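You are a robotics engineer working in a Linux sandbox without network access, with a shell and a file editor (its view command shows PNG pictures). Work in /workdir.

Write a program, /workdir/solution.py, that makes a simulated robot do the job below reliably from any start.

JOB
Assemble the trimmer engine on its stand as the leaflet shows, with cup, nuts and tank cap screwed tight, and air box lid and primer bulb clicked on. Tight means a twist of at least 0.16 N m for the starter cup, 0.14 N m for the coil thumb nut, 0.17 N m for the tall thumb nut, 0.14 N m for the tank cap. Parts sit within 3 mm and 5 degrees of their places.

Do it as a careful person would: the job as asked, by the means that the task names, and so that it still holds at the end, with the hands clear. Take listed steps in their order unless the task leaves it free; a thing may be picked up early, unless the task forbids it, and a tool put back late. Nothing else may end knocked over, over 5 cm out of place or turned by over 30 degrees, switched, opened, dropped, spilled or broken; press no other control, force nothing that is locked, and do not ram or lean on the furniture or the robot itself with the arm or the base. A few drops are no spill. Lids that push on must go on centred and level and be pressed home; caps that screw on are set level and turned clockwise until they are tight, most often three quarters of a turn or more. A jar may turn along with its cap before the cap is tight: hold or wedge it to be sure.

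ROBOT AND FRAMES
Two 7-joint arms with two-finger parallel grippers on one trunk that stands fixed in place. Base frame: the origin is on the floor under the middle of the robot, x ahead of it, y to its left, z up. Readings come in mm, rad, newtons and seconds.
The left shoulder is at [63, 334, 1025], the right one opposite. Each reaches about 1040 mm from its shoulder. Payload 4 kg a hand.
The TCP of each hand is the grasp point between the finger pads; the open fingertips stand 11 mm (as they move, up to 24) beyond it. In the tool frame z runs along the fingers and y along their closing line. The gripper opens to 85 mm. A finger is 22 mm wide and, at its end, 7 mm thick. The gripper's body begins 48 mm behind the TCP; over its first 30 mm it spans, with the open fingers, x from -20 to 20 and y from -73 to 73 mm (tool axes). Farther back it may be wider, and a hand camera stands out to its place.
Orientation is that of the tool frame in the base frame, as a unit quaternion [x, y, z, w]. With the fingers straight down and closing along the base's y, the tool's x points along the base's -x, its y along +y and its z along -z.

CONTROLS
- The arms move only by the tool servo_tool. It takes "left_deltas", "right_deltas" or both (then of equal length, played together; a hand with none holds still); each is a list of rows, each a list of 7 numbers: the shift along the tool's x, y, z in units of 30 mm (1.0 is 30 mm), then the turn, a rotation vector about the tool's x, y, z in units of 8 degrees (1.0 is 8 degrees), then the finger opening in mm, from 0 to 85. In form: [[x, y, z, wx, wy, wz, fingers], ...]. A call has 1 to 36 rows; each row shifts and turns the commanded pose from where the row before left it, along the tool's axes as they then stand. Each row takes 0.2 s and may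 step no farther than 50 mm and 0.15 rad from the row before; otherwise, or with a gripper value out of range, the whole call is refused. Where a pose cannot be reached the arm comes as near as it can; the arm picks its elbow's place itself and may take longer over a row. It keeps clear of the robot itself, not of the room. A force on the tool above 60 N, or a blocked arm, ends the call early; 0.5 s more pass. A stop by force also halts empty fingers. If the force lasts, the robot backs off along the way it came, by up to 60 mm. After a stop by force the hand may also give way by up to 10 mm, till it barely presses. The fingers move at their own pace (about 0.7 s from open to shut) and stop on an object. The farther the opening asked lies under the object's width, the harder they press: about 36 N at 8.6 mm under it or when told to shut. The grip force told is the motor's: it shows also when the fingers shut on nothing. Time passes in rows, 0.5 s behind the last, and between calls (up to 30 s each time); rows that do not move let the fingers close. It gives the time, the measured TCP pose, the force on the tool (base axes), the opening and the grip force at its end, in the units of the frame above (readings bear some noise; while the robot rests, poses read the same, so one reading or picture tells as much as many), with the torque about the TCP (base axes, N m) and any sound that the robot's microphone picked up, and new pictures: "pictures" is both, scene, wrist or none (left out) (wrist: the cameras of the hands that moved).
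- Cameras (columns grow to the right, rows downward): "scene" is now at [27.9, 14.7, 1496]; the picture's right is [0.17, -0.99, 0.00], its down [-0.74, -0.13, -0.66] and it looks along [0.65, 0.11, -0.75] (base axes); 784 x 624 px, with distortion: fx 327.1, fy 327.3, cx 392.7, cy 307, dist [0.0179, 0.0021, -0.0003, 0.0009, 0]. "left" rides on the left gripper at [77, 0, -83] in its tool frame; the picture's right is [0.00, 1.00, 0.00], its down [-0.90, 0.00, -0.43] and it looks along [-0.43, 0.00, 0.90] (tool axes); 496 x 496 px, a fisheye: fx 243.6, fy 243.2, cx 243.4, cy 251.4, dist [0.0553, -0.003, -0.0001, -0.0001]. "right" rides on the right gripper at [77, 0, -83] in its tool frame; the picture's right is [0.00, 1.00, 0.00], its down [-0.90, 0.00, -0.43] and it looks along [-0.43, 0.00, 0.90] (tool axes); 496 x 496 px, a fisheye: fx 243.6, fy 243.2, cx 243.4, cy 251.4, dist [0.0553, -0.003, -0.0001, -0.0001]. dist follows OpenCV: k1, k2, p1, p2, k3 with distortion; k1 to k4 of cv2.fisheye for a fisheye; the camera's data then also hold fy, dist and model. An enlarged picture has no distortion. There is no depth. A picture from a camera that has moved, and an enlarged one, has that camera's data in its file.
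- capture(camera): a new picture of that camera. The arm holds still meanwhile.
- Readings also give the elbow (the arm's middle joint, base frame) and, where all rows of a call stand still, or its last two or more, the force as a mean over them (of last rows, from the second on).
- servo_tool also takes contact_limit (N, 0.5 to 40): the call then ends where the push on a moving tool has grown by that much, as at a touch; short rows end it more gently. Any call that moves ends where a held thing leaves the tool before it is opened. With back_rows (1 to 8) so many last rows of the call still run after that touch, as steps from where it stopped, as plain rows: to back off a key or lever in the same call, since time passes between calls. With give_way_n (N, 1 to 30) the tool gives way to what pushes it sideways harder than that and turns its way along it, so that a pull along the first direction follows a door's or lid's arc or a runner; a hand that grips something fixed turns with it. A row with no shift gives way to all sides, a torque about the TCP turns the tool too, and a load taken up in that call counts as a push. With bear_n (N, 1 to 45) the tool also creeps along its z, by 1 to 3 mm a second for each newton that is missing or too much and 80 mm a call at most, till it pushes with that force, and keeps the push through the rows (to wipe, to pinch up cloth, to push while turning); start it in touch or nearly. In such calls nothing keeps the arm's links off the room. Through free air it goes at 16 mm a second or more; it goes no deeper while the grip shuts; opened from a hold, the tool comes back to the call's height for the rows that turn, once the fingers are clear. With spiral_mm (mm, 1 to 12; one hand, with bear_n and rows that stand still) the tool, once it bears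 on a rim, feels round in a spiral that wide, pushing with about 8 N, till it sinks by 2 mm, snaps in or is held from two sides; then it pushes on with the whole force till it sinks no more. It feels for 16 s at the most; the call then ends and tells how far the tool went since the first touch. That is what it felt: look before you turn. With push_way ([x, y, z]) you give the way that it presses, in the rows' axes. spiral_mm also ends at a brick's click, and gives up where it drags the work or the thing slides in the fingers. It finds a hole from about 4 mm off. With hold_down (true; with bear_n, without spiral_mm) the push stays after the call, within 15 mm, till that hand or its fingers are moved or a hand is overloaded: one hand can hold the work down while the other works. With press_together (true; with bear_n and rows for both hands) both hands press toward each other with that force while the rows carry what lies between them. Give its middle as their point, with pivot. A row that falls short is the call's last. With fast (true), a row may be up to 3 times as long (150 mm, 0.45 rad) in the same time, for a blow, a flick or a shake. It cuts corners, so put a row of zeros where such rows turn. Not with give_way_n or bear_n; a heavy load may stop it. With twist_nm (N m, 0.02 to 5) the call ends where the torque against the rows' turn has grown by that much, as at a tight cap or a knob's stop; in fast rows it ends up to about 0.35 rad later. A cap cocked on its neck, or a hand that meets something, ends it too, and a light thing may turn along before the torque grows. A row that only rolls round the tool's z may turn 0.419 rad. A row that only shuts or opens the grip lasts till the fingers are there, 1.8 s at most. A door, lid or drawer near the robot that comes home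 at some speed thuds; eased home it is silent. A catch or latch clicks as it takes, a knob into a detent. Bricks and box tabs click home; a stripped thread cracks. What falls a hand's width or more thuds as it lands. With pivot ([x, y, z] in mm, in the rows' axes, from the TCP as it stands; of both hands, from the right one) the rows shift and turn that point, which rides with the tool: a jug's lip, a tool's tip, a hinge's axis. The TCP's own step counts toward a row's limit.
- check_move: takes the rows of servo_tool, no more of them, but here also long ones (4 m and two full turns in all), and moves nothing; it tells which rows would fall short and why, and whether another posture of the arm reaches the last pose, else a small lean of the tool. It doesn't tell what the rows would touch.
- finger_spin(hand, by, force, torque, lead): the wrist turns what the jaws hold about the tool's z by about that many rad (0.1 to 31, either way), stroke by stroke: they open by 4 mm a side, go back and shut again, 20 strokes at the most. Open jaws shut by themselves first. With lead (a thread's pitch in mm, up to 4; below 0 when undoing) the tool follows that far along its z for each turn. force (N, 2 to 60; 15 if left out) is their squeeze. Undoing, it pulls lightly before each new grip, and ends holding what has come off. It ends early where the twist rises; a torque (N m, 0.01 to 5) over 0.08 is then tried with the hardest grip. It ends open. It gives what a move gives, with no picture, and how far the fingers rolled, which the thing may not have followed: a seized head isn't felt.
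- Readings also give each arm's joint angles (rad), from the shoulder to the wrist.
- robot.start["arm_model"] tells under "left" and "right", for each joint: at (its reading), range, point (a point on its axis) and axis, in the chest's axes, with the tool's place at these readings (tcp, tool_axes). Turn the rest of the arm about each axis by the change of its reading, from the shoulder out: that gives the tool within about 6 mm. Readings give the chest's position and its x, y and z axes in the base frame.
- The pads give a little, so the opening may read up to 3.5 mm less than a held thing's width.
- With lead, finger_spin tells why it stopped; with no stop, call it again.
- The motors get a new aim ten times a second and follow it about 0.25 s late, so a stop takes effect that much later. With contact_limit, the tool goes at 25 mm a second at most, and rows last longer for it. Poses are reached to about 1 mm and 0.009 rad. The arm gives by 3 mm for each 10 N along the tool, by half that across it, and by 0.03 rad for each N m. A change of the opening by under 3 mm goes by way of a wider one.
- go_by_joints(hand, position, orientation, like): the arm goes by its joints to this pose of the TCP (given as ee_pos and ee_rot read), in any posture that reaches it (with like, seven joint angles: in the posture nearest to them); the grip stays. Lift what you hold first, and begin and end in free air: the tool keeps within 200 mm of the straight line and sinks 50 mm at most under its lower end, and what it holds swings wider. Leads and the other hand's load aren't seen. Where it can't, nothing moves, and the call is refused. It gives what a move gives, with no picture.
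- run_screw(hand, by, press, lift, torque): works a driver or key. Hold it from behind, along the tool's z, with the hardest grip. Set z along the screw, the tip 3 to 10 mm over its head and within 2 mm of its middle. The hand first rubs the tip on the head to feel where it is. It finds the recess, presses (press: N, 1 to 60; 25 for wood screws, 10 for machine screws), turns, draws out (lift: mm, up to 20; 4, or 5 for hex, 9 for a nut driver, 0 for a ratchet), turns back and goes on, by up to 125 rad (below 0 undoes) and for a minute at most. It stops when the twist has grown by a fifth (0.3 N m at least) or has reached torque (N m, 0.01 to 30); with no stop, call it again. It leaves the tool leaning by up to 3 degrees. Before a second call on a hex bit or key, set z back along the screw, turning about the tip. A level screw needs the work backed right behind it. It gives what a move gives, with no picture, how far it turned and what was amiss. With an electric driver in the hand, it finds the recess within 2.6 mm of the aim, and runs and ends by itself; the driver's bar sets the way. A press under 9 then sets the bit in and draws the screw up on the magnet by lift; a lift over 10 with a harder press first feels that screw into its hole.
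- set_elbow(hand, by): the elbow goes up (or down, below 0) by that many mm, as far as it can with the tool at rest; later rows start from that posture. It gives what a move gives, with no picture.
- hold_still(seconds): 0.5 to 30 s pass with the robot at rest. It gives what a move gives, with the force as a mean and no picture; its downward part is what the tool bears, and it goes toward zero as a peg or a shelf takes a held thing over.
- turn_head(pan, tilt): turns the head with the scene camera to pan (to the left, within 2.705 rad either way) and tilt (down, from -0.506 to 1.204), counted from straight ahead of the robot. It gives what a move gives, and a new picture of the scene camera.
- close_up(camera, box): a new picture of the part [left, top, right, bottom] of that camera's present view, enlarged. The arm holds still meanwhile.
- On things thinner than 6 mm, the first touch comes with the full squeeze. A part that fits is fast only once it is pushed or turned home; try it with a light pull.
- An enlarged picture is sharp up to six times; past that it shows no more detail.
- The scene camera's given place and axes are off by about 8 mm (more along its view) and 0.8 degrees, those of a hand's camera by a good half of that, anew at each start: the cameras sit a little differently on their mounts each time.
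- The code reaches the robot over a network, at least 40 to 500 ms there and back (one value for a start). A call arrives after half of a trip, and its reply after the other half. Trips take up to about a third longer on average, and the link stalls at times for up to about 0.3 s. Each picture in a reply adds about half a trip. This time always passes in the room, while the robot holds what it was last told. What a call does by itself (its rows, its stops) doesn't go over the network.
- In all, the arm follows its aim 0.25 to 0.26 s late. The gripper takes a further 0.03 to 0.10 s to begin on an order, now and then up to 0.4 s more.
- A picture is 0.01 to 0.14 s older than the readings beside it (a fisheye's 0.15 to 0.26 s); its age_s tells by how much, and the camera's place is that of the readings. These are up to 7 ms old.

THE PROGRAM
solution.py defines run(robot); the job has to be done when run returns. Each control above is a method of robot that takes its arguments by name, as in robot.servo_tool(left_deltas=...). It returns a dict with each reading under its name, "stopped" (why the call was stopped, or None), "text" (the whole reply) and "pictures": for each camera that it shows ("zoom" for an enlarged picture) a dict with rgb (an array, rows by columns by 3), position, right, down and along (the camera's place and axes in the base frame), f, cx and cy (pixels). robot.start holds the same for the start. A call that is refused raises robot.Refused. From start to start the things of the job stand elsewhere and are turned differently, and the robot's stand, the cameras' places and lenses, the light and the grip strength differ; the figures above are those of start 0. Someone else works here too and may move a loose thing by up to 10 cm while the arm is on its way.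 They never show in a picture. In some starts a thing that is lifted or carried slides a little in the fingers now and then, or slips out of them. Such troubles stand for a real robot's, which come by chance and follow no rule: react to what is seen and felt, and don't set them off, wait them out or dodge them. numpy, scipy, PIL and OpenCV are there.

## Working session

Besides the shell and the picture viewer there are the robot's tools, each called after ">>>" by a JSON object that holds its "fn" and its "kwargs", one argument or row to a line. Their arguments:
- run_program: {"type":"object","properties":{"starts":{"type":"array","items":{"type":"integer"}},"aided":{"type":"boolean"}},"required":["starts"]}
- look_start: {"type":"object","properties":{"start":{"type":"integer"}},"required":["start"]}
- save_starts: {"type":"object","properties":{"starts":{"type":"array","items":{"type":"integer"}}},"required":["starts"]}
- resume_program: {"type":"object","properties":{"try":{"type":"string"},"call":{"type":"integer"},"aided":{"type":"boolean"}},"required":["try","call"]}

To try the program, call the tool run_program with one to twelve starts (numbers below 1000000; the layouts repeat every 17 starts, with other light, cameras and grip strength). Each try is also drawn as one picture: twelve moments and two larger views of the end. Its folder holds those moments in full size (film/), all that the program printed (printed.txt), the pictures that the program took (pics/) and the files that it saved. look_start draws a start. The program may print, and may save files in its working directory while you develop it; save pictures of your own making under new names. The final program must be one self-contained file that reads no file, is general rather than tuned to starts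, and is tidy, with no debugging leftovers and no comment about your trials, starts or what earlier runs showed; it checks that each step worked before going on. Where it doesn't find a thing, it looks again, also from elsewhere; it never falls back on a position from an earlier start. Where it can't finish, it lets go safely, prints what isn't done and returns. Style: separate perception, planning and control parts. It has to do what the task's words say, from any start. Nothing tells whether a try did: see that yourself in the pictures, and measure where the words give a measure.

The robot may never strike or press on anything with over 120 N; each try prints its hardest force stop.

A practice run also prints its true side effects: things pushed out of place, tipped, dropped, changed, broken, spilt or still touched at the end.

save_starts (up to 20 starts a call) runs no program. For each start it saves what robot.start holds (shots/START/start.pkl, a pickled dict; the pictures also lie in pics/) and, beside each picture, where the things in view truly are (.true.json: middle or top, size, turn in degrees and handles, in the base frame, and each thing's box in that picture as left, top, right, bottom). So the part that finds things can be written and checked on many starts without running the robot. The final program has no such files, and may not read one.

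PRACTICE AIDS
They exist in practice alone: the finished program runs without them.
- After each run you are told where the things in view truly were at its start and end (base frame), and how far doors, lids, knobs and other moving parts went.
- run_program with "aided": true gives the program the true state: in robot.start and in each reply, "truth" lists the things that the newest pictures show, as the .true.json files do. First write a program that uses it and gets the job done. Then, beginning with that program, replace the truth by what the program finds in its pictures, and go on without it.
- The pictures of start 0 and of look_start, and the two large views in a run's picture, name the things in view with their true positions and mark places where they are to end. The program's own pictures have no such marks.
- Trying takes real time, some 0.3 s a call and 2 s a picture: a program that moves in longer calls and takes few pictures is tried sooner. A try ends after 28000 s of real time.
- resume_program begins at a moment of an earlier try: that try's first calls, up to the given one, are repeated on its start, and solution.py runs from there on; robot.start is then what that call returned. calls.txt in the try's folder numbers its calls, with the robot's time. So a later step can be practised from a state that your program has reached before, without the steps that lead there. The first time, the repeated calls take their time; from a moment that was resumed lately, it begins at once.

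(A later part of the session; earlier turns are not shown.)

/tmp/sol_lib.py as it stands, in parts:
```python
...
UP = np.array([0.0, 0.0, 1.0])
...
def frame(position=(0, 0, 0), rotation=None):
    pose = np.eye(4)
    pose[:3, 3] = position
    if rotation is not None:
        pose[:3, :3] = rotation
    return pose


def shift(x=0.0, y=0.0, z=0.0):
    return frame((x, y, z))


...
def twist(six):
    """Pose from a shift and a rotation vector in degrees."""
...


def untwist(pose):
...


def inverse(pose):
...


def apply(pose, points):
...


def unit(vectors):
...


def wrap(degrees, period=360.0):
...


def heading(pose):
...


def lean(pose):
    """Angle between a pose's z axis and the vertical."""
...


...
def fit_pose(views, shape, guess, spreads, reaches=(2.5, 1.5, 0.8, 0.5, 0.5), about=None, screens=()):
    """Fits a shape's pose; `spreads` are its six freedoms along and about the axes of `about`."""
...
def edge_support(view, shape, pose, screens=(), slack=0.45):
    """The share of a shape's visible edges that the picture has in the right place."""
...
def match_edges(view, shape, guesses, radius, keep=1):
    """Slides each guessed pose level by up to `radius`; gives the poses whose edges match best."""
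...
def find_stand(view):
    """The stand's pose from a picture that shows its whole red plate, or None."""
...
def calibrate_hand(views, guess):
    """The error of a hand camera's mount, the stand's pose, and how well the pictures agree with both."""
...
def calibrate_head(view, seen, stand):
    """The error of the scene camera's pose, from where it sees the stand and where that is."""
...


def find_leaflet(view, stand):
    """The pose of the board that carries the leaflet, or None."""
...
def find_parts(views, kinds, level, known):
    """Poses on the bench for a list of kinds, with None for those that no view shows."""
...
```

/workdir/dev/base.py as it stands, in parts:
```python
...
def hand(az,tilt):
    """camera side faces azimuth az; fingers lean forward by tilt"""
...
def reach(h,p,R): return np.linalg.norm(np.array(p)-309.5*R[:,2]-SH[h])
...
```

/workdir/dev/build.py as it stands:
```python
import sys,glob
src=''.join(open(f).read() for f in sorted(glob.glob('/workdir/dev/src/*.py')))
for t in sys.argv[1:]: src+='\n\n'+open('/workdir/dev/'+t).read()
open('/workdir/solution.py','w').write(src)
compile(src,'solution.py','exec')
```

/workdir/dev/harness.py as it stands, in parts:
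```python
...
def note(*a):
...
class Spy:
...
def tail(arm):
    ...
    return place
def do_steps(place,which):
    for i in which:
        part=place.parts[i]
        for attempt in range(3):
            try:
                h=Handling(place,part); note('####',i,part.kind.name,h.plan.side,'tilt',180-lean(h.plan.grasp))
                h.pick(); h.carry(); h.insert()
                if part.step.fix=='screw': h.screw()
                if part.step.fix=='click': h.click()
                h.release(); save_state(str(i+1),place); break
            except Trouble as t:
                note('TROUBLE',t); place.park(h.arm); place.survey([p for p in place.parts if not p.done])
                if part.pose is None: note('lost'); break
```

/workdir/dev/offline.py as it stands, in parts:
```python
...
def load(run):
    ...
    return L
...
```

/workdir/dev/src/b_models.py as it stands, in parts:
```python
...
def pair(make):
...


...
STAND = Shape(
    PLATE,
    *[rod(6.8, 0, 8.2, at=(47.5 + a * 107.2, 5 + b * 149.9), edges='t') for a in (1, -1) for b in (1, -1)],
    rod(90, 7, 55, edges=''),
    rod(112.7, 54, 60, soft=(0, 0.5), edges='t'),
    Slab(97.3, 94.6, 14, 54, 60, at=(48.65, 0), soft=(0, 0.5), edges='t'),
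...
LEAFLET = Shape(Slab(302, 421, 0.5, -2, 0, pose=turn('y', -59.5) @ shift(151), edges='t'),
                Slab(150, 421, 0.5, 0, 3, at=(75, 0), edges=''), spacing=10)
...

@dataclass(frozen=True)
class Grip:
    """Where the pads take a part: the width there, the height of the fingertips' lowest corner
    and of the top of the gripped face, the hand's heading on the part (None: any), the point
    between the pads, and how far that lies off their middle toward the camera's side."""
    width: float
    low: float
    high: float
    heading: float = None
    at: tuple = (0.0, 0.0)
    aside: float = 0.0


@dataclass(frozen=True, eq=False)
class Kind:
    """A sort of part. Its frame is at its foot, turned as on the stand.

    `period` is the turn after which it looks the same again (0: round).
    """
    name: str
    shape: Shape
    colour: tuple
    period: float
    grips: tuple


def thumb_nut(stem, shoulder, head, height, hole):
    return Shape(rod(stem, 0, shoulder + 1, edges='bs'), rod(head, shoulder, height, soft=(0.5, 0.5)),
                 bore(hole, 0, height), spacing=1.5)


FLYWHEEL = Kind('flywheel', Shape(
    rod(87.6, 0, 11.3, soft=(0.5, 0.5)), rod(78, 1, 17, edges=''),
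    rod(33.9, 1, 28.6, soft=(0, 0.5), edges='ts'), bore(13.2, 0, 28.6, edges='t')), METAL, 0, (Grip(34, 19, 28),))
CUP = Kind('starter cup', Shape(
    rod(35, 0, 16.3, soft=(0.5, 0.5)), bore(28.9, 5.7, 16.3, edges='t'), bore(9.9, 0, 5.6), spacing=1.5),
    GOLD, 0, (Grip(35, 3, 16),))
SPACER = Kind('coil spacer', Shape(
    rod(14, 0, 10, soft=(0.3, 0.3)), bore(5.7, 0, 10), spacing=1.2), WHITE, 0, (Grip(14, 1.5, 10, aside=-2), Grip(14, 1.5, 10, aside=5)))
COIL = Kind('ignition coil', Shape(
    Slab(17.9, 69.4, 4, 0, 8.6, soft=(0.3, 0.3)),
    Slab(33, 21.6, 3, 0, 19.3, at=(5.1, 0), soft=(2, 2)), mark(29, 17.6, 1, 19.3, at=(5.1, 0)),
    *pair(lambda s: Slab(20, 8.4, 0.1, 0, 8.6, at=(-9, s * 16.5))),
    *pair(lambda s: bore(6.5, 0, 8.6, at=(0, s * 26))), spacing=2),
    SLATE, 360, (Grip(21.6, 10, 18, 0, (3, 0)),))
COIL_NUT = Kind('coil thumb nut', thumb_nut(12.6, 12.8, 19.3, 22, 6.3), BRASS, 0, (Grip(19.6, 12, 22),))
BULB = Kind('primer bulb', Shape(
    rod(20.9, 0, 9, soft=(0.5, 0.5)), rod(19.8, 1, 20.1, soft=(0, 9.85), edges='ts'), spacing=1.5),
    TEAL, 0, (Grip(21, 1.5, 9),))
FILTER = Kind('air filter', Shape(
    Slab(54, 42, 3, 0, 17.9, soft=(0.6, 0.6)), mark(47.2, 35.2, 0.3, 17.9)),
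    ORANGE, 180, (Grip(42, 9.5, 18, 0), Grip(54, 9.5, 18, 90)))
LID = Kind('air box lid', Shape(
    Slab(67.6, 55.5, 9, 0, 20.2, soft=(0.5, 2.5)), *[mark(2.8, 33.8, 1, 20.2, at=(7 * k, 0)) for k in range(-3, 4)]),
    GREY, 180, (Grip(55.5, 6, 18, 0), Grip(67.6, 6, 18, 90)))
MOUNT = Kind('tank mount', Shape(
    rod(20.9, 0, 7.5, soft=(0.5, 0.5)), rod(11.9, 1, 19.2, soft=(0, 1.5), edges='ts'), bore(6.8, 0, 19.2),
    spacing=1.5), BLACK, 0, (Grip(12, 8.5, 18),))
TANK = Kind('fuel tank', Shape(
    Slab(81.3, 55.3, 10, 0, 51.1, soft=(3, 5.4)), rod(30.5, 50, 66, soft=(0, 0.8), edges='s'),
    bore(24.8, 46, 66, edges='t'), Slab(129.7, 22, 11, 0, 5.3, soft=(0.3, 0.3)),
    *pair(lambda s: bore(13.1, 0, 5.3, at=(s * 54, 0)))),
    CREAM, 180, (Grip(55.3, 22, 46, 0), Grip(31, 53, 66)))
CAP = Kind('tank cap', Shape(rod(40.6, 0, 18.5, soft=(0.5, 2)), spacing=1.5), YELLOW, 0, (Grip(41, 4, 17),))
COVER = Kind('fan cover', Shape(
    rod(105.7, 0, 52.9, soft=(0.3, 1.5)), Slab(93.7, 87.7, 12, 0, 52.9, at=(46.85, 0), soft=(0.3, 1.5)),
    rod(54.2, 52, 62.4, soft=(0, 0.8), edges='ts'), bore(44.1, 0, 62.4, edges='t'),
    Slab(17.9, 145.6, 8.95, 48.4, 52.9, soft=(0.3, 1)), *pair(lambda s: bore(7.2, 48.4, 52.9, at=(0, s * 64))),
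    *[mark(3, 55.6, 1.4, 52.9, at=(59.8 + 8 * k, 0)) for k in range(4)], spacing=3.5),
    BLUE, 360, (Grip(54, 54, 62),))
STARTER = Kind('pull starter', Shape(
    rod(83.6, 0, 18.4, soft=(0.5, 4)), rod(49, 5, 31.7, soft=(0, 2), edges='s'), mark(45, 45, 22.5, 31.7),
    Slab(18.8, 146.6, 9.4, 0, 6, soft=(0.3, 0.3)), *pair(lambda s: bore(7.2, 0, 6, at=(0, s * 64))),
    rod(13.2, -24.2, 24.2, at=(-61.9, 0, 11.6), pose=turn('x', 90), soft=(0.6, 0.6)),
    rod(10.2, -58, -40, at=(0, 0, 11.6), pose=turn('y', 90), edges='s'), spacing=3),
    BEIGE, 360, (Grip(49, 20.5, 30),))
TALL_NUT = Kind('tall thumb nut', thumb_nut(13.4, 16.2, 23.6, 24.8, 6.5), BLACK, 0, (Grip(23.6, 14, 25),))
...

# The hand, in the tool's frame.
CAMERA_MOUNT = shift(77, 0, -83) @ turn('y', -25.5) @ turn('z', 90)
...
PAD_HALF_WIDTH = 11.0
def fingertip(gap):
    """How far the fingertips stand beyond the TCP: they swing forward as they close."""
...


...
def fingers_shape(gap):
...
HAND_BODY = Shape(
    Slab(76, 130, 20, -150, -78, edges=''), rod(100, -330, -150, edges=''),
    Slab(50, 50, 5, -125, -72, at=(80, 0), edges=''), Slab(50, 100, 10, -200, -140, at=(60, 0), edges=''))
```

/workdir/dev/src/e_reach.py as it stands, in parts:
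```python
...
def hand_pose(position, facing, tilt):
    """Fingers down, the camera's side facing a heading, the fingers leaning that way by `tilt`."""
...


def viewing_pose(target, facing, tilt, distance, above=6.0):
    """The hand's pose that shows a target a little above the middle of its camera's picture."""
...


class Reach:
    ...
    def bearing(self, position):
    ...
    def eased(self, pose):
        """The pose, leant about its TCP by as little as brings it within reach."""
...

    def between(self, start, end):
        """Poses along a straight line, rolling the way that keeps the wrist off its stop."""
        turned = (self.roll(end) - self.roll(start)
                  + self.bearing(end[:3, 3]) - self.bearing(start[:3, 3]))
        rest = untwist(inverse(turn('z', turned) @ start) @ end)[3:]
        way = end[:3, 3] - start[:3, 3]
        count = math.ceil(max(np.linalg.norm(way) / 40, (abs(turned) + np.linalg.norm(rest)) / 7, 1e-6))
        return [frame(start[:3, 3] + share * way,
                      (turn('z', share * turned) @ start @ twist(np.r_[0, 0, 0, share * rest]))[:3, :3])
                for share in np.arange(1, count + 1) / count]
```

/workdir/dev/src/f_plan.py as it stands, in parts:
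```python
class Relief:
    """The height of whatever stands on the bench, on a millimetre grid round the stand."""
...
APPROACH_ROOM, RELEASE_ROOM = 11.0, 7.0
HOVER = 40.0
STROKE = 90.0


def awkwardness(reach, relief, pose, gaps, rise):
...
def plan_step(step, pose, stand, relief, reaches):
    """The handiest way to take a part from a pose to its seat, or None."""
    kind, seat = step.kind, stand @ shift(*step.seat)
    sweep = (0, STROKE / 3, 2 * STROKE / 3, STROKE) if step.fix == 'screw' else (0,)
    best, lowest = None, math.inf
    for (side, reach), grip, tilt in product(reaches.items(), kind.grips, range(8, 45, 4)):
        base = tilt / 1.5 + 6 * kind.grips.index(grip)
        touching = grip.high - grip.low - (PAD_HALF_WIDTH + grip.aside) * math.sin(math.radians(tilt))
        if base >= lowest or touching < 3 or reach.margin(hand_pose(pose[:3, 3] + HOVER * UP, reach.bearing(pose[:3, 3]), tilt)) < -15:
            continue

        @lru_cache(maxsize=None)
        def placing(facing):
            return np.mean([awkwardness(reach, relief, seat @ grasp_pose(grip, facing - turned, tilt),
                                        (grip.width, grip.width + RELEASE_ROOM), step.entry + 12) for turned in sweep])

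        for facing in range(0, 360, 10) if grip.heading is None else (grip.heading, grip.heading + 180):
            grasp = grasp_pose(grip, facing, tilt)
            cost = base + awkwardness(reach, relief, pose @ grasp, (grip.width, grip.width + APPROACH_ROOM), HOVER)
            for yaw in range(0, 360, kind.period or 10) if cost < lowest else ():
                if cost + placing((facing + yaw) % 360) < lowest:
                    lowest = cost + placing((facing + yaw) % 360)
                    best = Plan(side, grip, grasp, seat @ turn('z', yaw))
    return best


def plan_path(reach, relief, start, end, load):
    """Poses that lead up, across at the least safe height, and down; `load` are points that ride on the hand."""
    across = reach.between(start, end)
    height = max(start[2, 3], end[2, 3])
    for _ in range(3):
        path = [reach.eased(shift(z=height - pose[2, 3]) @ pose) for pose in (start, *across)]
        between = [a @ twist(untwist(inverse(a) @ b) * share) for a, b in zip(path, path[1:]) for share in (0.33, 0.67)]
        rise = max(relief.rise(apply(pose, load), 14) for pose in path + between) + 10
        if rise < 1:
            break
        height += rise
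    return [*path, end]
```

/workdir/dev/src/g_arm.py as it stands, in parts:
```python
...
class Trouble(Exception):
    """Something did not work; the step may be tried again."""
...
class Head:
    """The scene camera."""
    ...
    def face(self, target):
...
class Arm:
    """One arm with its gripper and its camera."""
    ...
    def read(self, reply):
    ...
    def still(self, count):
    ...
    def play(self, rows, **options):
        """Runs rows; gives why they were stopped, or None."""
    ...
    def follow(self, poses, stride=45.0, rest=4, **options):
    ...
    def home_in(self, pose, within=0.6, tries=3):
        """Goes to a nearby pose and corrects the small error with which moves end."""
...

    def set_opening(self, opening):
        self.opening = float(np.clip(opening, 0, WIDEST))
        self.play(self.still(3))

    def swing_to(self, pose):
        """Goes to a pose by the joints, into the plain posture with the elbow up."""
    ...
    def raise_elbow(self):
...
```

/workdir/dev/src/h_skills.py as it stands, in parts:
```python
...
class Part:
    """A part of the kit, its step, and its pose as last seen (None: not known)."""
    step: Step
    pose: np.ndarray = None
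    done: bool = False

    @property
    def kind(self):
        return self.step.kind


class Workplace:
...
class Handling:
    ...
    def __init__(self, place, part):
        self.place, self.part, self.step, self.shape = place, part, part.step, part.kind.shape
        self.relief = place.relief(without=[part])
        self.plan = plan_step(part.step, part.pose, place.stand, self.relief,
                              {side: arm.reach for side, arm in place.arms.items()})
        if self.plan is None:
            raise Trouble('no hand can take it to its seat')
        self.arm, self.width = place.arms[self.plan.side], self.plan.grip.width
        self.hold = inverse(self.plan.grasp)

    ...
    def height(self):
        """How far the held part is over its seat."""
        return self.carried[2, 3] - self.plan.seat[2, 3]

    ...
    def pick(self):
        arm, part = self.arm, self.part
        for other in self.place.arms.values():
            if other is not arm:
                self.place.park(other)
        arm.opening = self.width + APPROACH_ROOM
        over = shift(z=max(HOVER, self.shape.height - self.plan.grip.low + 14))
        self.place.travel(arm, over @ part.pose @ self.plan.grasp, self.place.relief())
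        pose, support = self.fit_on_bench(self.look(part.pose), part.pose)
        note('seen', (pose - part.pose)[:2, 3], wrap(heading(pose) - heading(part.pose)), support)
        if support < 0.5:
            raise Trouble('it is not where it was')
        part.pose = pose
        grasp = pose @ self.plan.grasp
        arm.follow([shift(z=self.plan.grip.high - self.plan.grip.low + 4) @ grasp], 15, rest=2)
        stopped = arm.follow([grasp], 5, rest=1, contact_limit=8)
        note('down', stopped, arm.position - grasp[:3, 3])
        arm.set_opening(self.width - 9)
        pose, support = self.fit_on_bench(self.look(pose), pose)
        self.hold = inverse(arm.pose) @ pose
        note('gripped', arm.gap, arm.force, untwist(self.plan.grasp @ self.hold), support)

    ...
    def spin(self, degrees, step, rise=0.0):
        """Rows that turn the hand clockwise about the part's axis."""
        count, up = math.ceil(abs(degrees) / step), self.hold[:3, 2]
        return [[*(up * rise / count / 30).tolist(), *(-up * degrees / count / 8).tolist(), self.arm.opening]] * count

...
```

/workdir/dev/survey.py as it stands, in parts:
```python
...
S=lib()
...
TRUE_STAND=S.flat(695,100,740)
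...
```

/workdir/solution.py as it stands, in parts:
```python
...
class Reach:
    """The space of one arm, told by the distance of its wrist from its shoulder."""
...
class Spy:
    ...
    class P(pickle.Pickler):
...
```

```bash
cd /workdir/dev; python3 - <<'EOF'
import re
p='src/b_models.py'; s=open(p).read()
a=s.index('@dataclass(frozen=True, eq=False)\nclass Step'); b=s.index('# The hand, in the tool')
s=s[:a]+'''@dataclass(frozen=True)
class Thread:
    """The pitch of a thread and the twist (N m) at which it is tight."""
    pitch: float
    tight: float


@dataclass(frozen=True, eq=False)
class Step:
    """A part and its seat on the stand. It meets its pin `entry` above the seat, and slides down
    to `rest` above it; from there it is screwed on its `thread`, or pressed until it `clicks`."""
    kind: Kind
    seat: tuple
    entry: float
    rest: float = 0.0
    thread: Thread = None
    clicks: bool = False


STEPS = (
    Step(FLYWHEEL, (0, 0, 62.9), 41.5),
    Step(CUP, (0, 0, 91.7), 13, 4, Thread(1.25, 0.16)),
    *pair(lambda s: Step(SPACER, (62, s * 26, 60), 32.3)),
    Step(COIL, (62, 0, 70), 22.3),
    *pair(lambda s: Step(COIL_NUT, (62, s * 26, 78.2), 14, 4.8, Thread(0.8, 0.14))),
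    Step(BULB, (-4, -116, 46), 7, 1, clicks=True),
    Step(FILTER, (66, -116, 46.2), 8),
    Step(LID, (66, -116, 48), 16, 2, clicks=True),
    *pair(lambda s: Step(MOUNT, (20 + s * 54, 121.7, 20), 15.8)),
    Step(TANK, (20, 121.7, 27.5), 11.7),
    Step(CAP, (20, 121.7, 79), 14.5, 6, Thread(3, 0.14)),
    Step(COVER, (0, 0, 60), 48),
    Step(STARTER, (0, 0, 113), 17.5),
    *pair(lambda s: Step(TALL_NUT, (0, s * 64, 119), 11.5, 6, Thread(1.0, 0.17))),
)


'''+s[b:]
open(p,'w').write(s)

p='src/e_reach.py'; s=open(p).read()
s=s.replace("def between(self, start, end):","def between(self, start, end, stride=40.0):").replace("np.linalg.norm(way) / 40,","np.linalg.norm(way) / stride,")
open(p,'w').write(s)

p='src/f_plan.py'; s=open(p).read()
s=s.replace("if step.fix == 'screw' else","if step.thread else")
a=s.index('def plan_path(')
s=s[:a]+'''def plan_path(reach, relief, start, end, load, stride, least=-math.inf):
    """Poses that lead from start to end over the relief, and no lower than `least` on the way.

    `load` are the points that ride on the hand.
    """
    line = [start, *reach.between(start, end, stride)]
    heights = np.full(len(line), max(least, min(start[2, 3], end[2, 3])))
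    heights[[0, -1]] = np.maximum(heights[[0, -1]], (start[2, 3], end[2, 3]))
    apart = np.abs(np.subtract.outer(np.arange(len(line)), np.arange(len(line))))
    for _ in range(4):
        heights = (heights - CLIMB * apart).max(axis=1)
        heights = np.minimum(np.maximum.accumulate(heights), np.maximum.accumulate(heights[::-1])[::-1])
        path = [reach.eased(shift(z=height - pose[2, 3]) @ pose) for pose, height in zip(line, heights)]
        rises = np.zeros(len(path))
        for k, (a, b) in enumerate(zip(path, path[1:])):
            for share in (0.0, 0.33, 0.67, 1.0):
                rise = relief.rise(apply(a @ twist(untwist(inverse(a) @ b) * share), load), 12) + 8
                rises[k:k + 2] = np.maximum(rises[k:k + 2], rise)
        if rises.max() < 1:
            break
        heights = heights + rises
    return [*path, end]
'''
s=s.replace("STROKE = 90.0\n","STROKE = 90.0\nCLIMB = 30.0\n")
open(p,'w').write(s)

p='src/g_arm.py'; s=open(p).read()
s=s.replace('''    def set_opening(self, opening):''','''    @property
    def heard_click(self):
        return any(word in self.reply['text'].partition('heard:')[2] for word in ('snap', 'click'))

    def set_opening(self, opening):''')
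open(p,'w').write(s)
EOF
cat > src/h_work.py <<'EOF'


@dataclass(eq=False)
class Part:
    """A part of the kit, its step, and its pose as last seen (None: not known)."""
    step: Step
    pose: np.ndarray = None
    done: bool = False

    @property
    def kind(self):
        return self.step.kind


class Workplace:
    """The robot at its bench: what it knows of the things there, and how it gets about."""

    def __init__(self, robot):
        self.head = Head(robot)
        self.arms = {side: Arm(robot, side) for side in ('left', 'right')}
        self.reaches = {side: arm.reach for side, arm in self.arms.items()}
        self.parts = [Part(step) for step in STEPS]
        self.stand = self.leaflet = None

    @property
    def level(self):
        return self.stand[2, 3]

    def things(self, without=()):
        """Shapes and poses of all that is known to stand on the bench."""
        things = [(STAND, self.stand), (LEAFLET, self.leaflet)]
        things += [(part.kind.shape, part.pose) for part in self.parts if part not in without]
        return [thing for thing in things if thing[1] is not None]

    def relief(self, without=()):
        return Relief(self.things(without), self.stand)

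    @staticmethod
    def rest_pose(arm):
        outward = np.sign(arm.reach.shoulder[1])
        return hand_pose(arm.reach.shoulder + (370, outward * 290, -65), outward * 40, 10)

    def travel(self, arm, pose, load=None):
        """Takes a hand to a pose over whatever is in the way: high when empty, low with a load."""
        points = [HAND_BODY.cloud, fingers_shape(round(arm.gap)).cloud]
        if load is None:
            points.append(fingers_shape(round(arm.opening)).cloud)
            far = np.linalg.norm((pose[:3, 3] - arm.position)[:2]) > 60
            path = plan_path(arm.reach, self.relief(), arm.pose, pose, np.vstack(points), 36, self.level + 110 * far)
        else:
            path = plan_path(arm.reach, self.relief(), arm.pose, pose, np.vstack([*points, load]), 20)
        stopped = arm.follow(path, 48)
        note('travelled', len(path), arm.position - pose[:3, 3], arm.joints)
        if stopped or np.linalg.norm(arm.position - pose[:3, 3]) > 12:
            raise Trouble(f'the {arm.side} arm did not get there: {stopped}')
        arm.raise_elbow()

    def park(self, arm):
        if np.linalg.norm(arm.position - self.rest_pose(arm)[:3, 3]) > 30:
            self.travel(arm, self.rest_pose(arm))

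    def make_way_for(self, arm):
        for other in self.arms.values():
            if other is not arm:
                self.park(other)

    def get_ready(self):
        """Clears the view, finds the stand and the leaflet, and calibrates the cameras on the stand."""
        for arm in self.arms.values():
            arm.swing_to(self.rest_pose(arm))
        ahead = np.array([700.0, 50.0, 780.0])
        self.head.face(ahead)
        wide = self.head.look(ahead, 520)
        seen = find_stand(wide)
        self.stand, self.leaflet = seen, find_leaflet(wide, seen)
        close = self.head.look(apply(seen, STAND.middle), 240)
        stands = [self.calibrate(arm) for arm in self.arms.values()]
        self.stand = stands[0] @ twist(untwist(inverse(stands[0]) @ stands[1]) / 2)
        self.head.correction = calibrate_head(close, seen, self.stand)
        wide.pose = wide.pose @ self.head.correction
        self.leaflet = find_leaflet(wide, self.stand)

    def calibrate(self, arm):
        """Looks at the stand from four sides; corrects the hand's camera and gives the stand's pose."""
        target, views = apply(self.stand, (30, 0, 50)), []
        for aside, tilt, distance in ((0, 24, 270), (-55, 44, 255), (0, 30, 215), (55, 44, 255)):
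            pose = viewing_pose(target, arm.reach.bearing(target) + aside, tilt, distance)
            arm.follow([arm.reach.eased(between) for between in arm.reach.between(arm.pose, pose)], rest=4)
            arm.raise_elbow()
            arm.play(arm.still(2))
            views.append(arm.look(target, 175))
        error, stand, support = calibrate_hand(views, self.stand)
        arm.mount = arm.mount @ error
        note('calibrated', arm.side, untwist(error), stand[:3, 3], heading(stand), support)
        self.park(arm)
        return stand

    def survey(self):
        """Looks for the loose parts on the bench with the scene camera."""
        self.make_way_for(None)
        loose = [part for part in self.parts if not part.done]
        views = [self.head.look(apply(self.stand, (-10, y, 10)), 235) for y in (-320, 0, 320)]
        poses = find_parts(views, [part.kind for part in loose], self.level, self.things(without=loose))
        for part, pose in zip(loose, poses):
            note('survey', part.kind.name, None if pose is None else pose[:2, 3]) if pose is None or part.pose is not None and np.linalg.norm((pose - part.pose)[:2, 3]) > 4 else None
            part.pose = pose
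EOF
git -C /workdir status >/dev/null 2>&1; rm src/h_skills.py
cat > src/i_skills.py <<'EOF'


class Handling:
    """Takes a part up, carries it and sets it down by a plan."""

    def __init__(self, place, part, plan):
        self.place, self.part, self.plan, self.shape = place, part, plan, part.kind.shape
        self.arm, self.width = place.arms[plan.side], plan.grip.width
        self.hold, self.bias = inverse(plan.grasp), np.zeros(6)

    @property
    def carried(self):
        return self.arm.pose @ self.hold

    @property
    def height(self):
        """How far the held part is over its seat."""
        return self.carried[2, 3] - self.plan.seat[2, 3]

    @property
    def holding(self):
        return self.arm.opening == 0 and abs(self.arm.gap - self.width) < 4.5

    def over_seat(self, height):
        return shift(z=height) @ self.plan.seat @ inverse(self.hold)

    def state(self, name):
        note(name, 'at', untwist(inverse(self.plan.seat) @ self.carried), 'F', self.arm.force, 'M', self.arm.moment, self.arm.gap, tail(self.arm))

    def look(self, pose):
        return self.arm.look(apply(pose, self.shape.middle), 1.1 * self.shape.size + 12)

    def fit_standing(self, view, guess):
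        others = self.place.things(without=[self.part])
        guess = (match_edges(view, self.shape, [guess], 5) or [guess])[0]
        pose = fit_pose([view], self.shape, guess, (2, 2, 0, 0, 0, 4 * bool(self.part.kind.period)), screens=others)
        note('seen', (pose - self.part.pose)[:2, 3], wrap(heading(pose) - heading(self.part.pose)), edge_support(view, self.shape, pose, others))
        if edge_support(view, self.shape, pose, others) < 0.5:
            raise Trouble('it is not where it was')
        return pose

    def pick(self):
        arm, part, grip = self.arm, self.part, self.plan.grip
        self.place.make_way_for(arm)
        arm.opening = self.width + APPROACH_ROOM
        self.place.travel(arm, shift(z=max(HOVER, self.shape.height - grip.low + 14)) @ part.pose @ self.plan.grasp)
        part.pose = self.fit_standing(self.look(part.pose), part.pose)
        grasp = part.pose @ self.plan.grasp
        arm.follow([shift(z=grip.high - grip.low + 4) @ grasp], 15, rest=2)
        arm.follow([grasp], 5, rest=1, contact_limit=8)
        note('down', arm.position - grasp[:3, 3], tail(arm))
        if np.linalg.norm(arm.position - grasp[:3, 3]) > 4:
            raise Trouble('the fingers met something beside it')
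        arm.set_opening(0)
        if not self.holding:
            raise Trouble('the fingers did not shut on it')
        view = self.look(part.pose)
        part.pose = self.fit_standing(view, part.pose)
        self.hold = inverse(arm.pose) @ part.pose
        self.bias = self.slide_seen(view)[1]
        note('gripped', arm.gap, arm.reply[arm.side + '_gripper_force'], arm.force, untwist(self.plan.grasp @ self.hold), 'bias', self.bias)
        arm.follow([shift(z=10) @ arm.pose], 5, rest=3)
        self.check_hold()
        part.pose = None

    def between_pads(self):
        """The point between the pads, with z up and y along the closing line."""
        grip = self.plan.grip
        across = unit(self.arm.pose[:3, 1] * (1, 1, 0))
        return frame(apply(self.carried, (*grip.at, (grip.low + grip.high) / 2)), np.c_[np.cross(across, UP), across, UP])

    def slide_seen(self, view, drops=(0,)):
        """How well, and by what slide and swing between the pads, the part fits a picture."""
        about, fits = self.between_pads(), []
        for drop in drops:
            pose = fit_pose([view], self.shape, shift(z=-drop) @ self.carried, (0.5, 0.3, 2, 0.3, 4, 0.3),
                            about=shift(z=-drop) @ about)
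            fits.append((edge_support(view, self.shape, pose), untwist(inverse(about) @ pose @ inverse(self.carried) @ about)))
            if fits[-1][0] > 0.8:
                break
        return max(fits, key=first)

    def check_hold(self):
        """Makes sure that the part is still in the fingers, and notes how it has slid there."""
        if not self.holding:
            raise Trouble('it slipped out of the fingers')
        support, slide = self.slide_seen(self.look(self.carried), (0, 4, 8, 12))
        slide = slide - self.bias
        note('hold', slide, support, self.arm.gap)
        if support < 0.5:
            raise Trouble('it sits oddly in the fingers')
        if abs(slide[2]) > 1.5 or abs(slide[4]) > 4:
            about = self.between_pads()
            self.hold = inverse(self.arm.pose) @ about @ twist(slide) @ inverse(about) @ self.carried
            note('SLID')

    def carry(self, height):
        self.place.travel(self.arm, self.over_seat(height), apply(self.hold, self.shape.cloud))
        self.check_hold()

    def lower(self, height):
        """Goes straight down until the part is at a height or meets something."""
        self.arm.follow([shift(z=height - self.height) @ self.arm.pose], 4, rest=2, contact_limit=8)
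        self.state('lowered')

    def let_go(self):
        arm = self.arm
        self.part.pose = self.carried
        arm.set_opening(self.width + RELEASE_ROOM)
        arm.follow([shift(z=45) @ arm.pose], 12)


class Fitting(Handling):
    """Brings a part to its seat on the stand and makes it fast."""

    def run(self):
        step = self.part.step
        self.pick()
        self.carry(step.entry + 12)
        self.insert()
        if step.thread:
            self.screw()
        clicked = step.clicks and self.press((8, 14))
        self.let_go()
        self.part.pose = self.plan.seat
        if step.clicks and not clicked:
            self.inspect()
            self.press_from_above()
        self.inspect()

    def insert(self):
        """Lowers the part over its pin; where it sticks, feels round for the way."""
        arm, step = self.arm, self.part.step
        arm.home_in(self.over_seat(step.entry + 3))
        self.state('aimed')
        self.lower(step.rest - 2.5)
        for _ in range(2):
            if self.height < step.rest + 2 or not self.holding:
                break
            arm.play(arm.still(2), bear_n=10, push_way=arm.down(), spiral_mm=3)
            self.state('SPIRAL')
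        if not self.holding:
            raise Trouble('it slipped out of the fingers')

    def press(self, forces):
        """Presses down harder and harder; gives whether a click was heard."""
        for force in forces:
            self.arm.play(self.arm.still(5), bear_n=force, push_way=self.arm.down())
            self.state('pressed')
            if self.arm.heard_click:
                return True
        return False

    def press_from_above(self):
        """Presses on the middle of the part's top with the fingertips."""
        arm, gap = self.arm, 0.4 * self.width
        lowest = np.array([-PAD_HALF_WIDTH * np.sign(arm.pose[2, 0]), 0, fingertip(gap)])
        top = apply(self.plan.seat, (0, 0, self.shape.height))
        touching = frame(top - arm.pose[:3, :3] @ lowest, arm.pose[:3, :3])
        arm.opening = gap
        arm.follow([shift(z=self.part.step.rest + 8) @ touching], 15, rest=2)
        arm.follow([shift(z=-2) @ arm.pose @ inverse(arm.pose) @ touching], 4, rest=1, contact_limit=6)
        self.hold = inverse(touching) @ self.plan.seat
        self.state('touch')
        clicked = self.press((12, 20, 28, 36, 44))
        arm.opening = self.width + RELEASE_ROOM
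        arm.follow([shift(z=3) @ arm.pose, shift(z=45) @ arm.pose], 12)
        return clicked

    def inspect(self):
        """Looks whether the part sits on its seat."""
        view, seat, others = self.look(self.plan.seat), self.plan.seat, self.place.things(without=[self.part])
        pose = fit_pose([view], self.shape, seat, (0.3, 0.3, 3, 0.7, 0.7, 2 * bool(self.part.kind.period)), screens=others)
        note('inspected', untwist(inverse(seat) @ pose), edge_support(view, self.shape, pose, others))

    def turning(self, degrees, step, sink=0.0):
        """Rows that turn the hand clockwise about the part's axis."""
        count, down = math.ceil(abs(degrees) / step), -self.hold[:3, 2]
        return [[*(down * sink / count / 30).tolist(), *(down * degrees / count / 8).tolist(), self.arm.opening]] * count

    def twist_felt(self):
        """The torque (N m) against turning clockwise about the part's axis."""
        lever = (self.arm.position - self.carried[:3, 3]) / 1000
        return float(self.arm.moment[2] + np.cross(lever, self.arm.force)[2])

    def stroke(self, twist_limit):
        """Shuts the fingers and turns with a light push; gives how far, and whether the twist stopped it."""
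        arm, before = self.arm, self.arm.pose
        arm.opening = 0.0
        stopped = arm.play(arm.still(1) + self.turning(STROKE, 8.5, sink=1.0), pivot=self.hold[:3, 3].tolist(), twist_nm=twist_limit)
        self.state('stroke')
        return (wrap(heading(before) - heading(arm.pose)), True) if stopped else (STROKE, False)

    def turn_back(self, degrees, miss):
        """Opens the fingers and turns back for a new stroke, making up for the miss at the start of the last."""
        arm = self.arm
        arm.opening = self.width + RELEASE_ROOM
        rows = arm.still(1) + (self.turning(-degrees, 8.5, sink=-degrees / STROKE) if degrees > 0.5 else [])
        arm.play(rows + [[*(-miss[:3] / 30).tolist(), *(-miss[3:] / 8).tolist(), arm.opening]] + arm.still(1), pivot=self.hold[:3, 3].tolist())

    def screw(self):
        """Turns the part down its thread, stroke by stroke, and tightens it."""
        arm, step, thread = self.arm, self.part.step, self.part.step.thread
        start, turns = self.height, 0.0
        while turns < step.rest / thread.pitch + 3:
            before = arm.pose
            turned, stopped = self.stroke(thread.tight)
            if not self.holding:
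                raise Trouble('the fingers lost it on its thread')
            turns += turned / 360
            home = shift(z=max(start - turns * thread.pitch, 0)) @ self.plan.seat
            miss = 0.7 * untwist(inverse(home @ self.plan.grasp) @ before)
            self.turn_back(turned, miss)
            self.hold = inverse(self.plan.grasp)
            note('   back', turns, untwist(inverse(home) @ self.carried))
            if stopped and self.tighten():
                return
        raise Trouble('it does not get tight')

    def tighten(self):
        """Turns on in small steps until the twist is surely enough; gives whether it got there."""
        arm, goal, felt = self.arm, self.part.step.thread.tight + 0.07, []
        arm.set_opening(0)
        while len(felt) < 24 and (len(felt) < 8 or max(felt) > 0.09):
            arm.play(self.turning(3, 3) + arm.still(2), pivot=self.hold[:3, 3].tolist())
            felt.append(self.twist_felt())
            if felt[-1] > goal:
                arm.play(arm.still(2))
                felt[-1] = (felt[-1] + self.twist_felt()) / 2
                if felt[-1] > goal - 0.02:
                    break
        note('TWISTS', np.array(felt), arm.gap, tail(arm))
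        if max(felt) > 0.09:
            return True
        self.turn_back(3 * len(felt), np.zeros(6))
        return False


def assemble(place):
    for part in place.parts:
        for attempt in range(4):
            try:
                if part.pose is None:
                    place.survey()
                if part.pose is None:
                    raise Trouble('it is not to be seen')
                plan = plan_step(part.step, part.pose, place.stand, place.relief(without=[part]), place.reaches)
                if plan is None:
                    raise Trouble('no hand can take it to its seat')
                note('####', place.parts.index(part), part.kind.name, plan.side, 'tilt', 180 - lean(plan.grasp), plan.grip.width, 't', place.arms[plan.side].reply['time_s'])
                Fitting(place, part, plan).run()
                part.done = True
                break
            except Trouble as trouble:
                note('TROUBLE', trouble)
                for arm in place.arms.values():
                    if arm.opening == 0:
                        arm.set_opening(arm.gap + RELEASE_ROOM)
                    arm.follow([shift(z=20) @ arm.pose])
                part.pose = None
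        else:
            return


def run(robot):
    place = Workplace(robot)
    place.get_ready()
    assemble(place)
EOF
python3 - <<'EOF'
p='harness.py'; s=open(p).read()
s=s[:s.index('def do_steps')]+'''_run=run
def run(robot):
    Spy.robot=robot
    _run(Spy())
'''
open(p,'w').write(s)
EOF
python3 build.py harness.py; cat tplan.py | head -40
```

```text
from survey import *
import time,sys
lay=pickle.load(open('layouts.pkl','rb'))
reaches={'left':S.Reach((60,330,1025)),'right':S.Reach((60,-330,1025))}
print(len(S.HAND_BODY.cloud),len(S.fingers_shape(20).cloud))
for s in (range(17) if len(sys.argv)<2 else map(int,sys.argv[1:])):
    lf,P=lay[s]; P=list(P); t0=time.time(); o=[]
    for i,st in enumerate(S.STEPS):
        things=[(S.STAND,TRUE_STAND),(S.LEAFLET,lf)]+[(x.kind.shape,p) for j,(x,p) in enumerate(zip(S.STEPS,P)) if j!=i]
        rel=S.Relief(things,TRUE_STAND)
        pl=S.plan_step(st,P[i],TRUE_STAND,rel,reaches)
        if pl is None: o.append('%s NONE'%st.kind.name); P[i]=TRUE_STAND@S.shift(*st.seat); continue
        a,b=P[i]@pl.grasp,pl.seat@pl.grasp; r=reaches[pl.side]; w=pl.grip.width
        o.append('%s %s%d t%d r%d/%d m%d/%d'%(st.kind.name.split()[-1][:4],pl.side[0],st.kind.grips.index(pl.grip),round(180-S.lean(a)),r.roll(a),r.roll(b),rel.room(a,(w,w+11)),rel.room(b,(w,w+7))))
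        P[i]=pl.seat
    print(s,'%.0fs'%(time.time()-t0),' | '.join(o))
```

```bash
cd /workdir/dev; cat > tpath.py <<'EOF'
from survey import *
import time,sys
lay=pickle.load(open('layouts.pkl','rb'))
reaches={'left':S.Reach((60,330,1025)),'right':S.Reach((60,-330,1025))}
s=int(sys.argv[1]); lf,P=lay[s]; P=list(P)
for i,st in enumerate(S.STEPS):
    things=[(S.STAND,TRUE_STAND),(S.LEAFLET,lf)]+[(x.kind.shape,p) for j,(x,p) in enumerate(zip(S.STEPS,P)) if j!=i]
    t0=time.time(); rel=S.Relief(things,TRUE_STAND); pl=S.plan_step(st,P[i],TRUE_STAND,rel,reaches); t1=time.time()
    a,b=S.shift(z=10)@P[i]@pl.grasp,S.shift(z=st.entry+12)@pl.seat@pl.grasp
    load=np.vstack([S.HAND_BODY.cloud,S.fingers_shape(round(pl.grip.width)).cloud,S.apply(S.inverse(pl.grasp),st.kind.shape.cloud)])
    path=S.plan_path(reaches[pl.side],rel,a,b,load,20)
    print(st.kind.name,'%.1f %.1f'%(t1-t0,time.time()-t1),[int((p@S.inverse(pl.grasp))[2,3]-740) for p in path]); P[i]=pl.seat
EOF
head -20 survey.py; python3 tpath.py 0; python3 -m pyflakes ../solution.py | head
```

```text
import pickle,glob,json,numpy as np,cv2
def lib():
    ns={}
    src=''.join(open(f).read() for f in sorted(glob.glob('/workdir/dev/src/*.py')))
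    open('/tmp/sol_lib.py','w').write(src)
    import importlib,sys
    sys.path.insert(0,'/tmp'); import sol_lib; return sol_lib
def log(s):
    d=[p for p in glob.glob(f'/workdir/runs/01[012]_start{s}')][0]
    return pickle.load(open(d+'/log.pkl','rb'))
def truth(s):
    f=glob.glob(f'/workdir/shots/{s}/pics/*scene.true.json')[0]
    return json.load(open(f))
def grid(imgs,out,cols,w=None):
    if w: imgs=[cv2.resize(i,(w,int(i.shape[0]*w/i.shape[1])),interpolation=cv2.INTER_AREA) for i in imgs]
    H=max(i.shape[0] for i in imgs);W=max(i.shape[1] for i in imgs)
    rows=(len(imgs)+cols-1)//cols; o=np.zeros((rows*H,cols*W,3),np.uint8)
    for k,i in enumerate(imgs): o[k//cols*H:k//cols*H+i.shape[0],k%cols*W:k%cols*W+i.shape[1]]=i
    cv2.imwrite(out,o[...,::-1])
np.set_printoptions(suppress=True,precision=2,linewidth=170)
flywheel 0.2 0.2 [10, 16, 16, 28, 48, 78, 108, 138, 138, 138, 138, 154, 168, 168, 168, 116]
starter cup 0.3 0.2 [10, 10, 10, 10, 27, 33, 63, 83, 83, 100, 124, 137, 142, 116]
coil spacer 0.5 0.1 [9, 34, 64, 83, 88, 118, 121, 121, 125, 151, 144, 130, 104]
coil spacer 0.8 0.1 [15, 42, 72, 102, 132, 138, 138, 138, 142, 167, 137, 130, 104]
ignition coil 0.1 0.1 [10, 10, 10, 15, 18, 48, 78, 108, 138, 138, 138, 138, 142, 168, 146, 146, 104]
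coil thumb nut 0.3 0.1 [10, 10, 10, 10, 38, 68, 87, 101, 116, 116, 120, 146, 133, 130, 104]
coil thumb nut 0.4 0.1 [10, 10, 10, 10, 37, 67, 87, 100, 116, 116, 120, 146, 133, 130, 104]
primer bulb 0.2 0.2 [10, 10, 10, 10, 10, 10, 26, 26, 26, 26, 26, 46, 71, 91, 65]
air filter 0.1 0.1 [23, 48, 74, 74, 74, 74, 100, 93, 66]
air box lid 0.2 0.1 [10, 10, 10, 10, 26, 26, 42, 72, 74, 74, 80, 104, 102, 76]
tank mount 0.3 0.1 [9, 9, 9, 19, 49, 60, 60, 60, 60, 60, 60, 60, 60, 68, 73, 47]
tank mount 0.3 0.1 [18, 26, 26, 26, 26, 26, 26, 26, 26, 26, 26, 26, 26, 26, 26, 26, 35, 43, 73, 47]
fuel tank 0.1 0.1 [10, 30, 60, 60, 70, 70, 70, 70, 70, 70, 70, 70, 70, 70, 72, 90, 51]
tank cap 0.4 0.1 [9, 9, 9, 9, 9, 9, 38, 60, 60, 60, 60, 66, 91, 97, 127, 131, 131, 105]
fan cover 0.1 0.1 [56, 86, 105, 105, 105, 108, 138, 138, 138, 138, 138, 158, 168, 168, 168, 120]
pull starter 0.1 0.1 [76, 76, 76, 76, 76, 90, 120, 120, 138, 138, 138, 151, 168, 168, 168, 168, 142]
tall thumb nut 0.3 0.2 [10, 10, 10, 10, 10, 10, 10, 10, 10, 10, 10, 30, 60, 76, 76, 76, 76, 90, 120, 125, 139, 148, 161, 182, 182, 182, 169, 142]
tall thumb nut 0.5 0.2 [10, 10, 10, 10, 10, 10, 10, 10, 10, 10, 10, 10, 25, 55, 65, 78, 104, 110, 140, 168, 142]
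python3.13: No module named pyflakes
```

```bash
cd /workdir/dev; python3 - <<'EOF'
p='src/f_plan.py'; s=open(p).read()
a=s.index('        rises = np.zeros(len(path))')
s=s[:a]+'''        needed = heights.copy()
        for k, (a, b) in enumerate(zip(path, path[1:])):
            for share in (0.0, 0.33, 0.67, 1.0):
                pose = a @ twist(untwist(inverse(a) @ b) * share)
                needed[k:k + 2] = np.maximum(needed[k:k + 2], pose[2, 3] + relief.rise(apply(pose, load), 12) + 8)
        if np.all(needed < heights + 1):
            break
        heights = needed
    return [*path, end]
'''
open(p,'w').write(s)
EOF
python3 tpath.py 0 | head -8
cat > x4.py <<'EOF'
_assemble=assemble
def assemble(place):
    place.survey()
    A=int(abs(Spy.robot.start['left_ee_pos'][0])*10)%2
    keep=[0,1,2,3,4,6] if A else [7,8,9,10,11,12,13,14,15,16]
    note('subset',keep)
    for i,p in enumerate(place.parts):
        if i not in keep: p.done=True; p.skip=True
    _assemble(place)
EOF
sed -i 's/^    for part in place.parts:$/    for part in [part for part in place.parts if not part.done]:/' src/i_skills.py; python3 build.py harness.py x4.py
```

```text
flywheel 0.2 0.2 [10, 16, 16, 28, 48, 78, 108, 138, 138, 138, 138, 138, 138, 138, 138, 116]
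starter cup 0.3 0.2 [10, 10, 10, 10, 27, 33, 63, 83, 94, 107, 112, 112, 116, 116]
coil spacer 0.6 0.2 [9, 34, 64, 83, 88, 118, 121, 121, 121, 121, 114, 104, 104]
coil spacer 1.5 0.2 [15, 42, 72, 102, 132, 138, 138, 138, 138, 137, 107, 104, 104]
ignition coil 0.1 0.1 [10, 10, 10, 15, 18, 48, 78, 108, 138, 138, 138, 138, 138, 138, 116, 116, 104]
coil thumb nut 0.3 0.1 [10, 10, 10, 10, 38, 68, 87, 101, 116, 116, 116, 116, 104, 104, 104]
coil thumb nut 0.4 0.1 [10, 10, 10, 10, 38, 68, 87, 100, 116, 116, 116, 116, 104, 104, 104]
primer bulb 0.2 0.1 [10, 10, 10, 10, 10, 10, 26, 26, 26, 26, 31, 61, 61, 65, 65]
```

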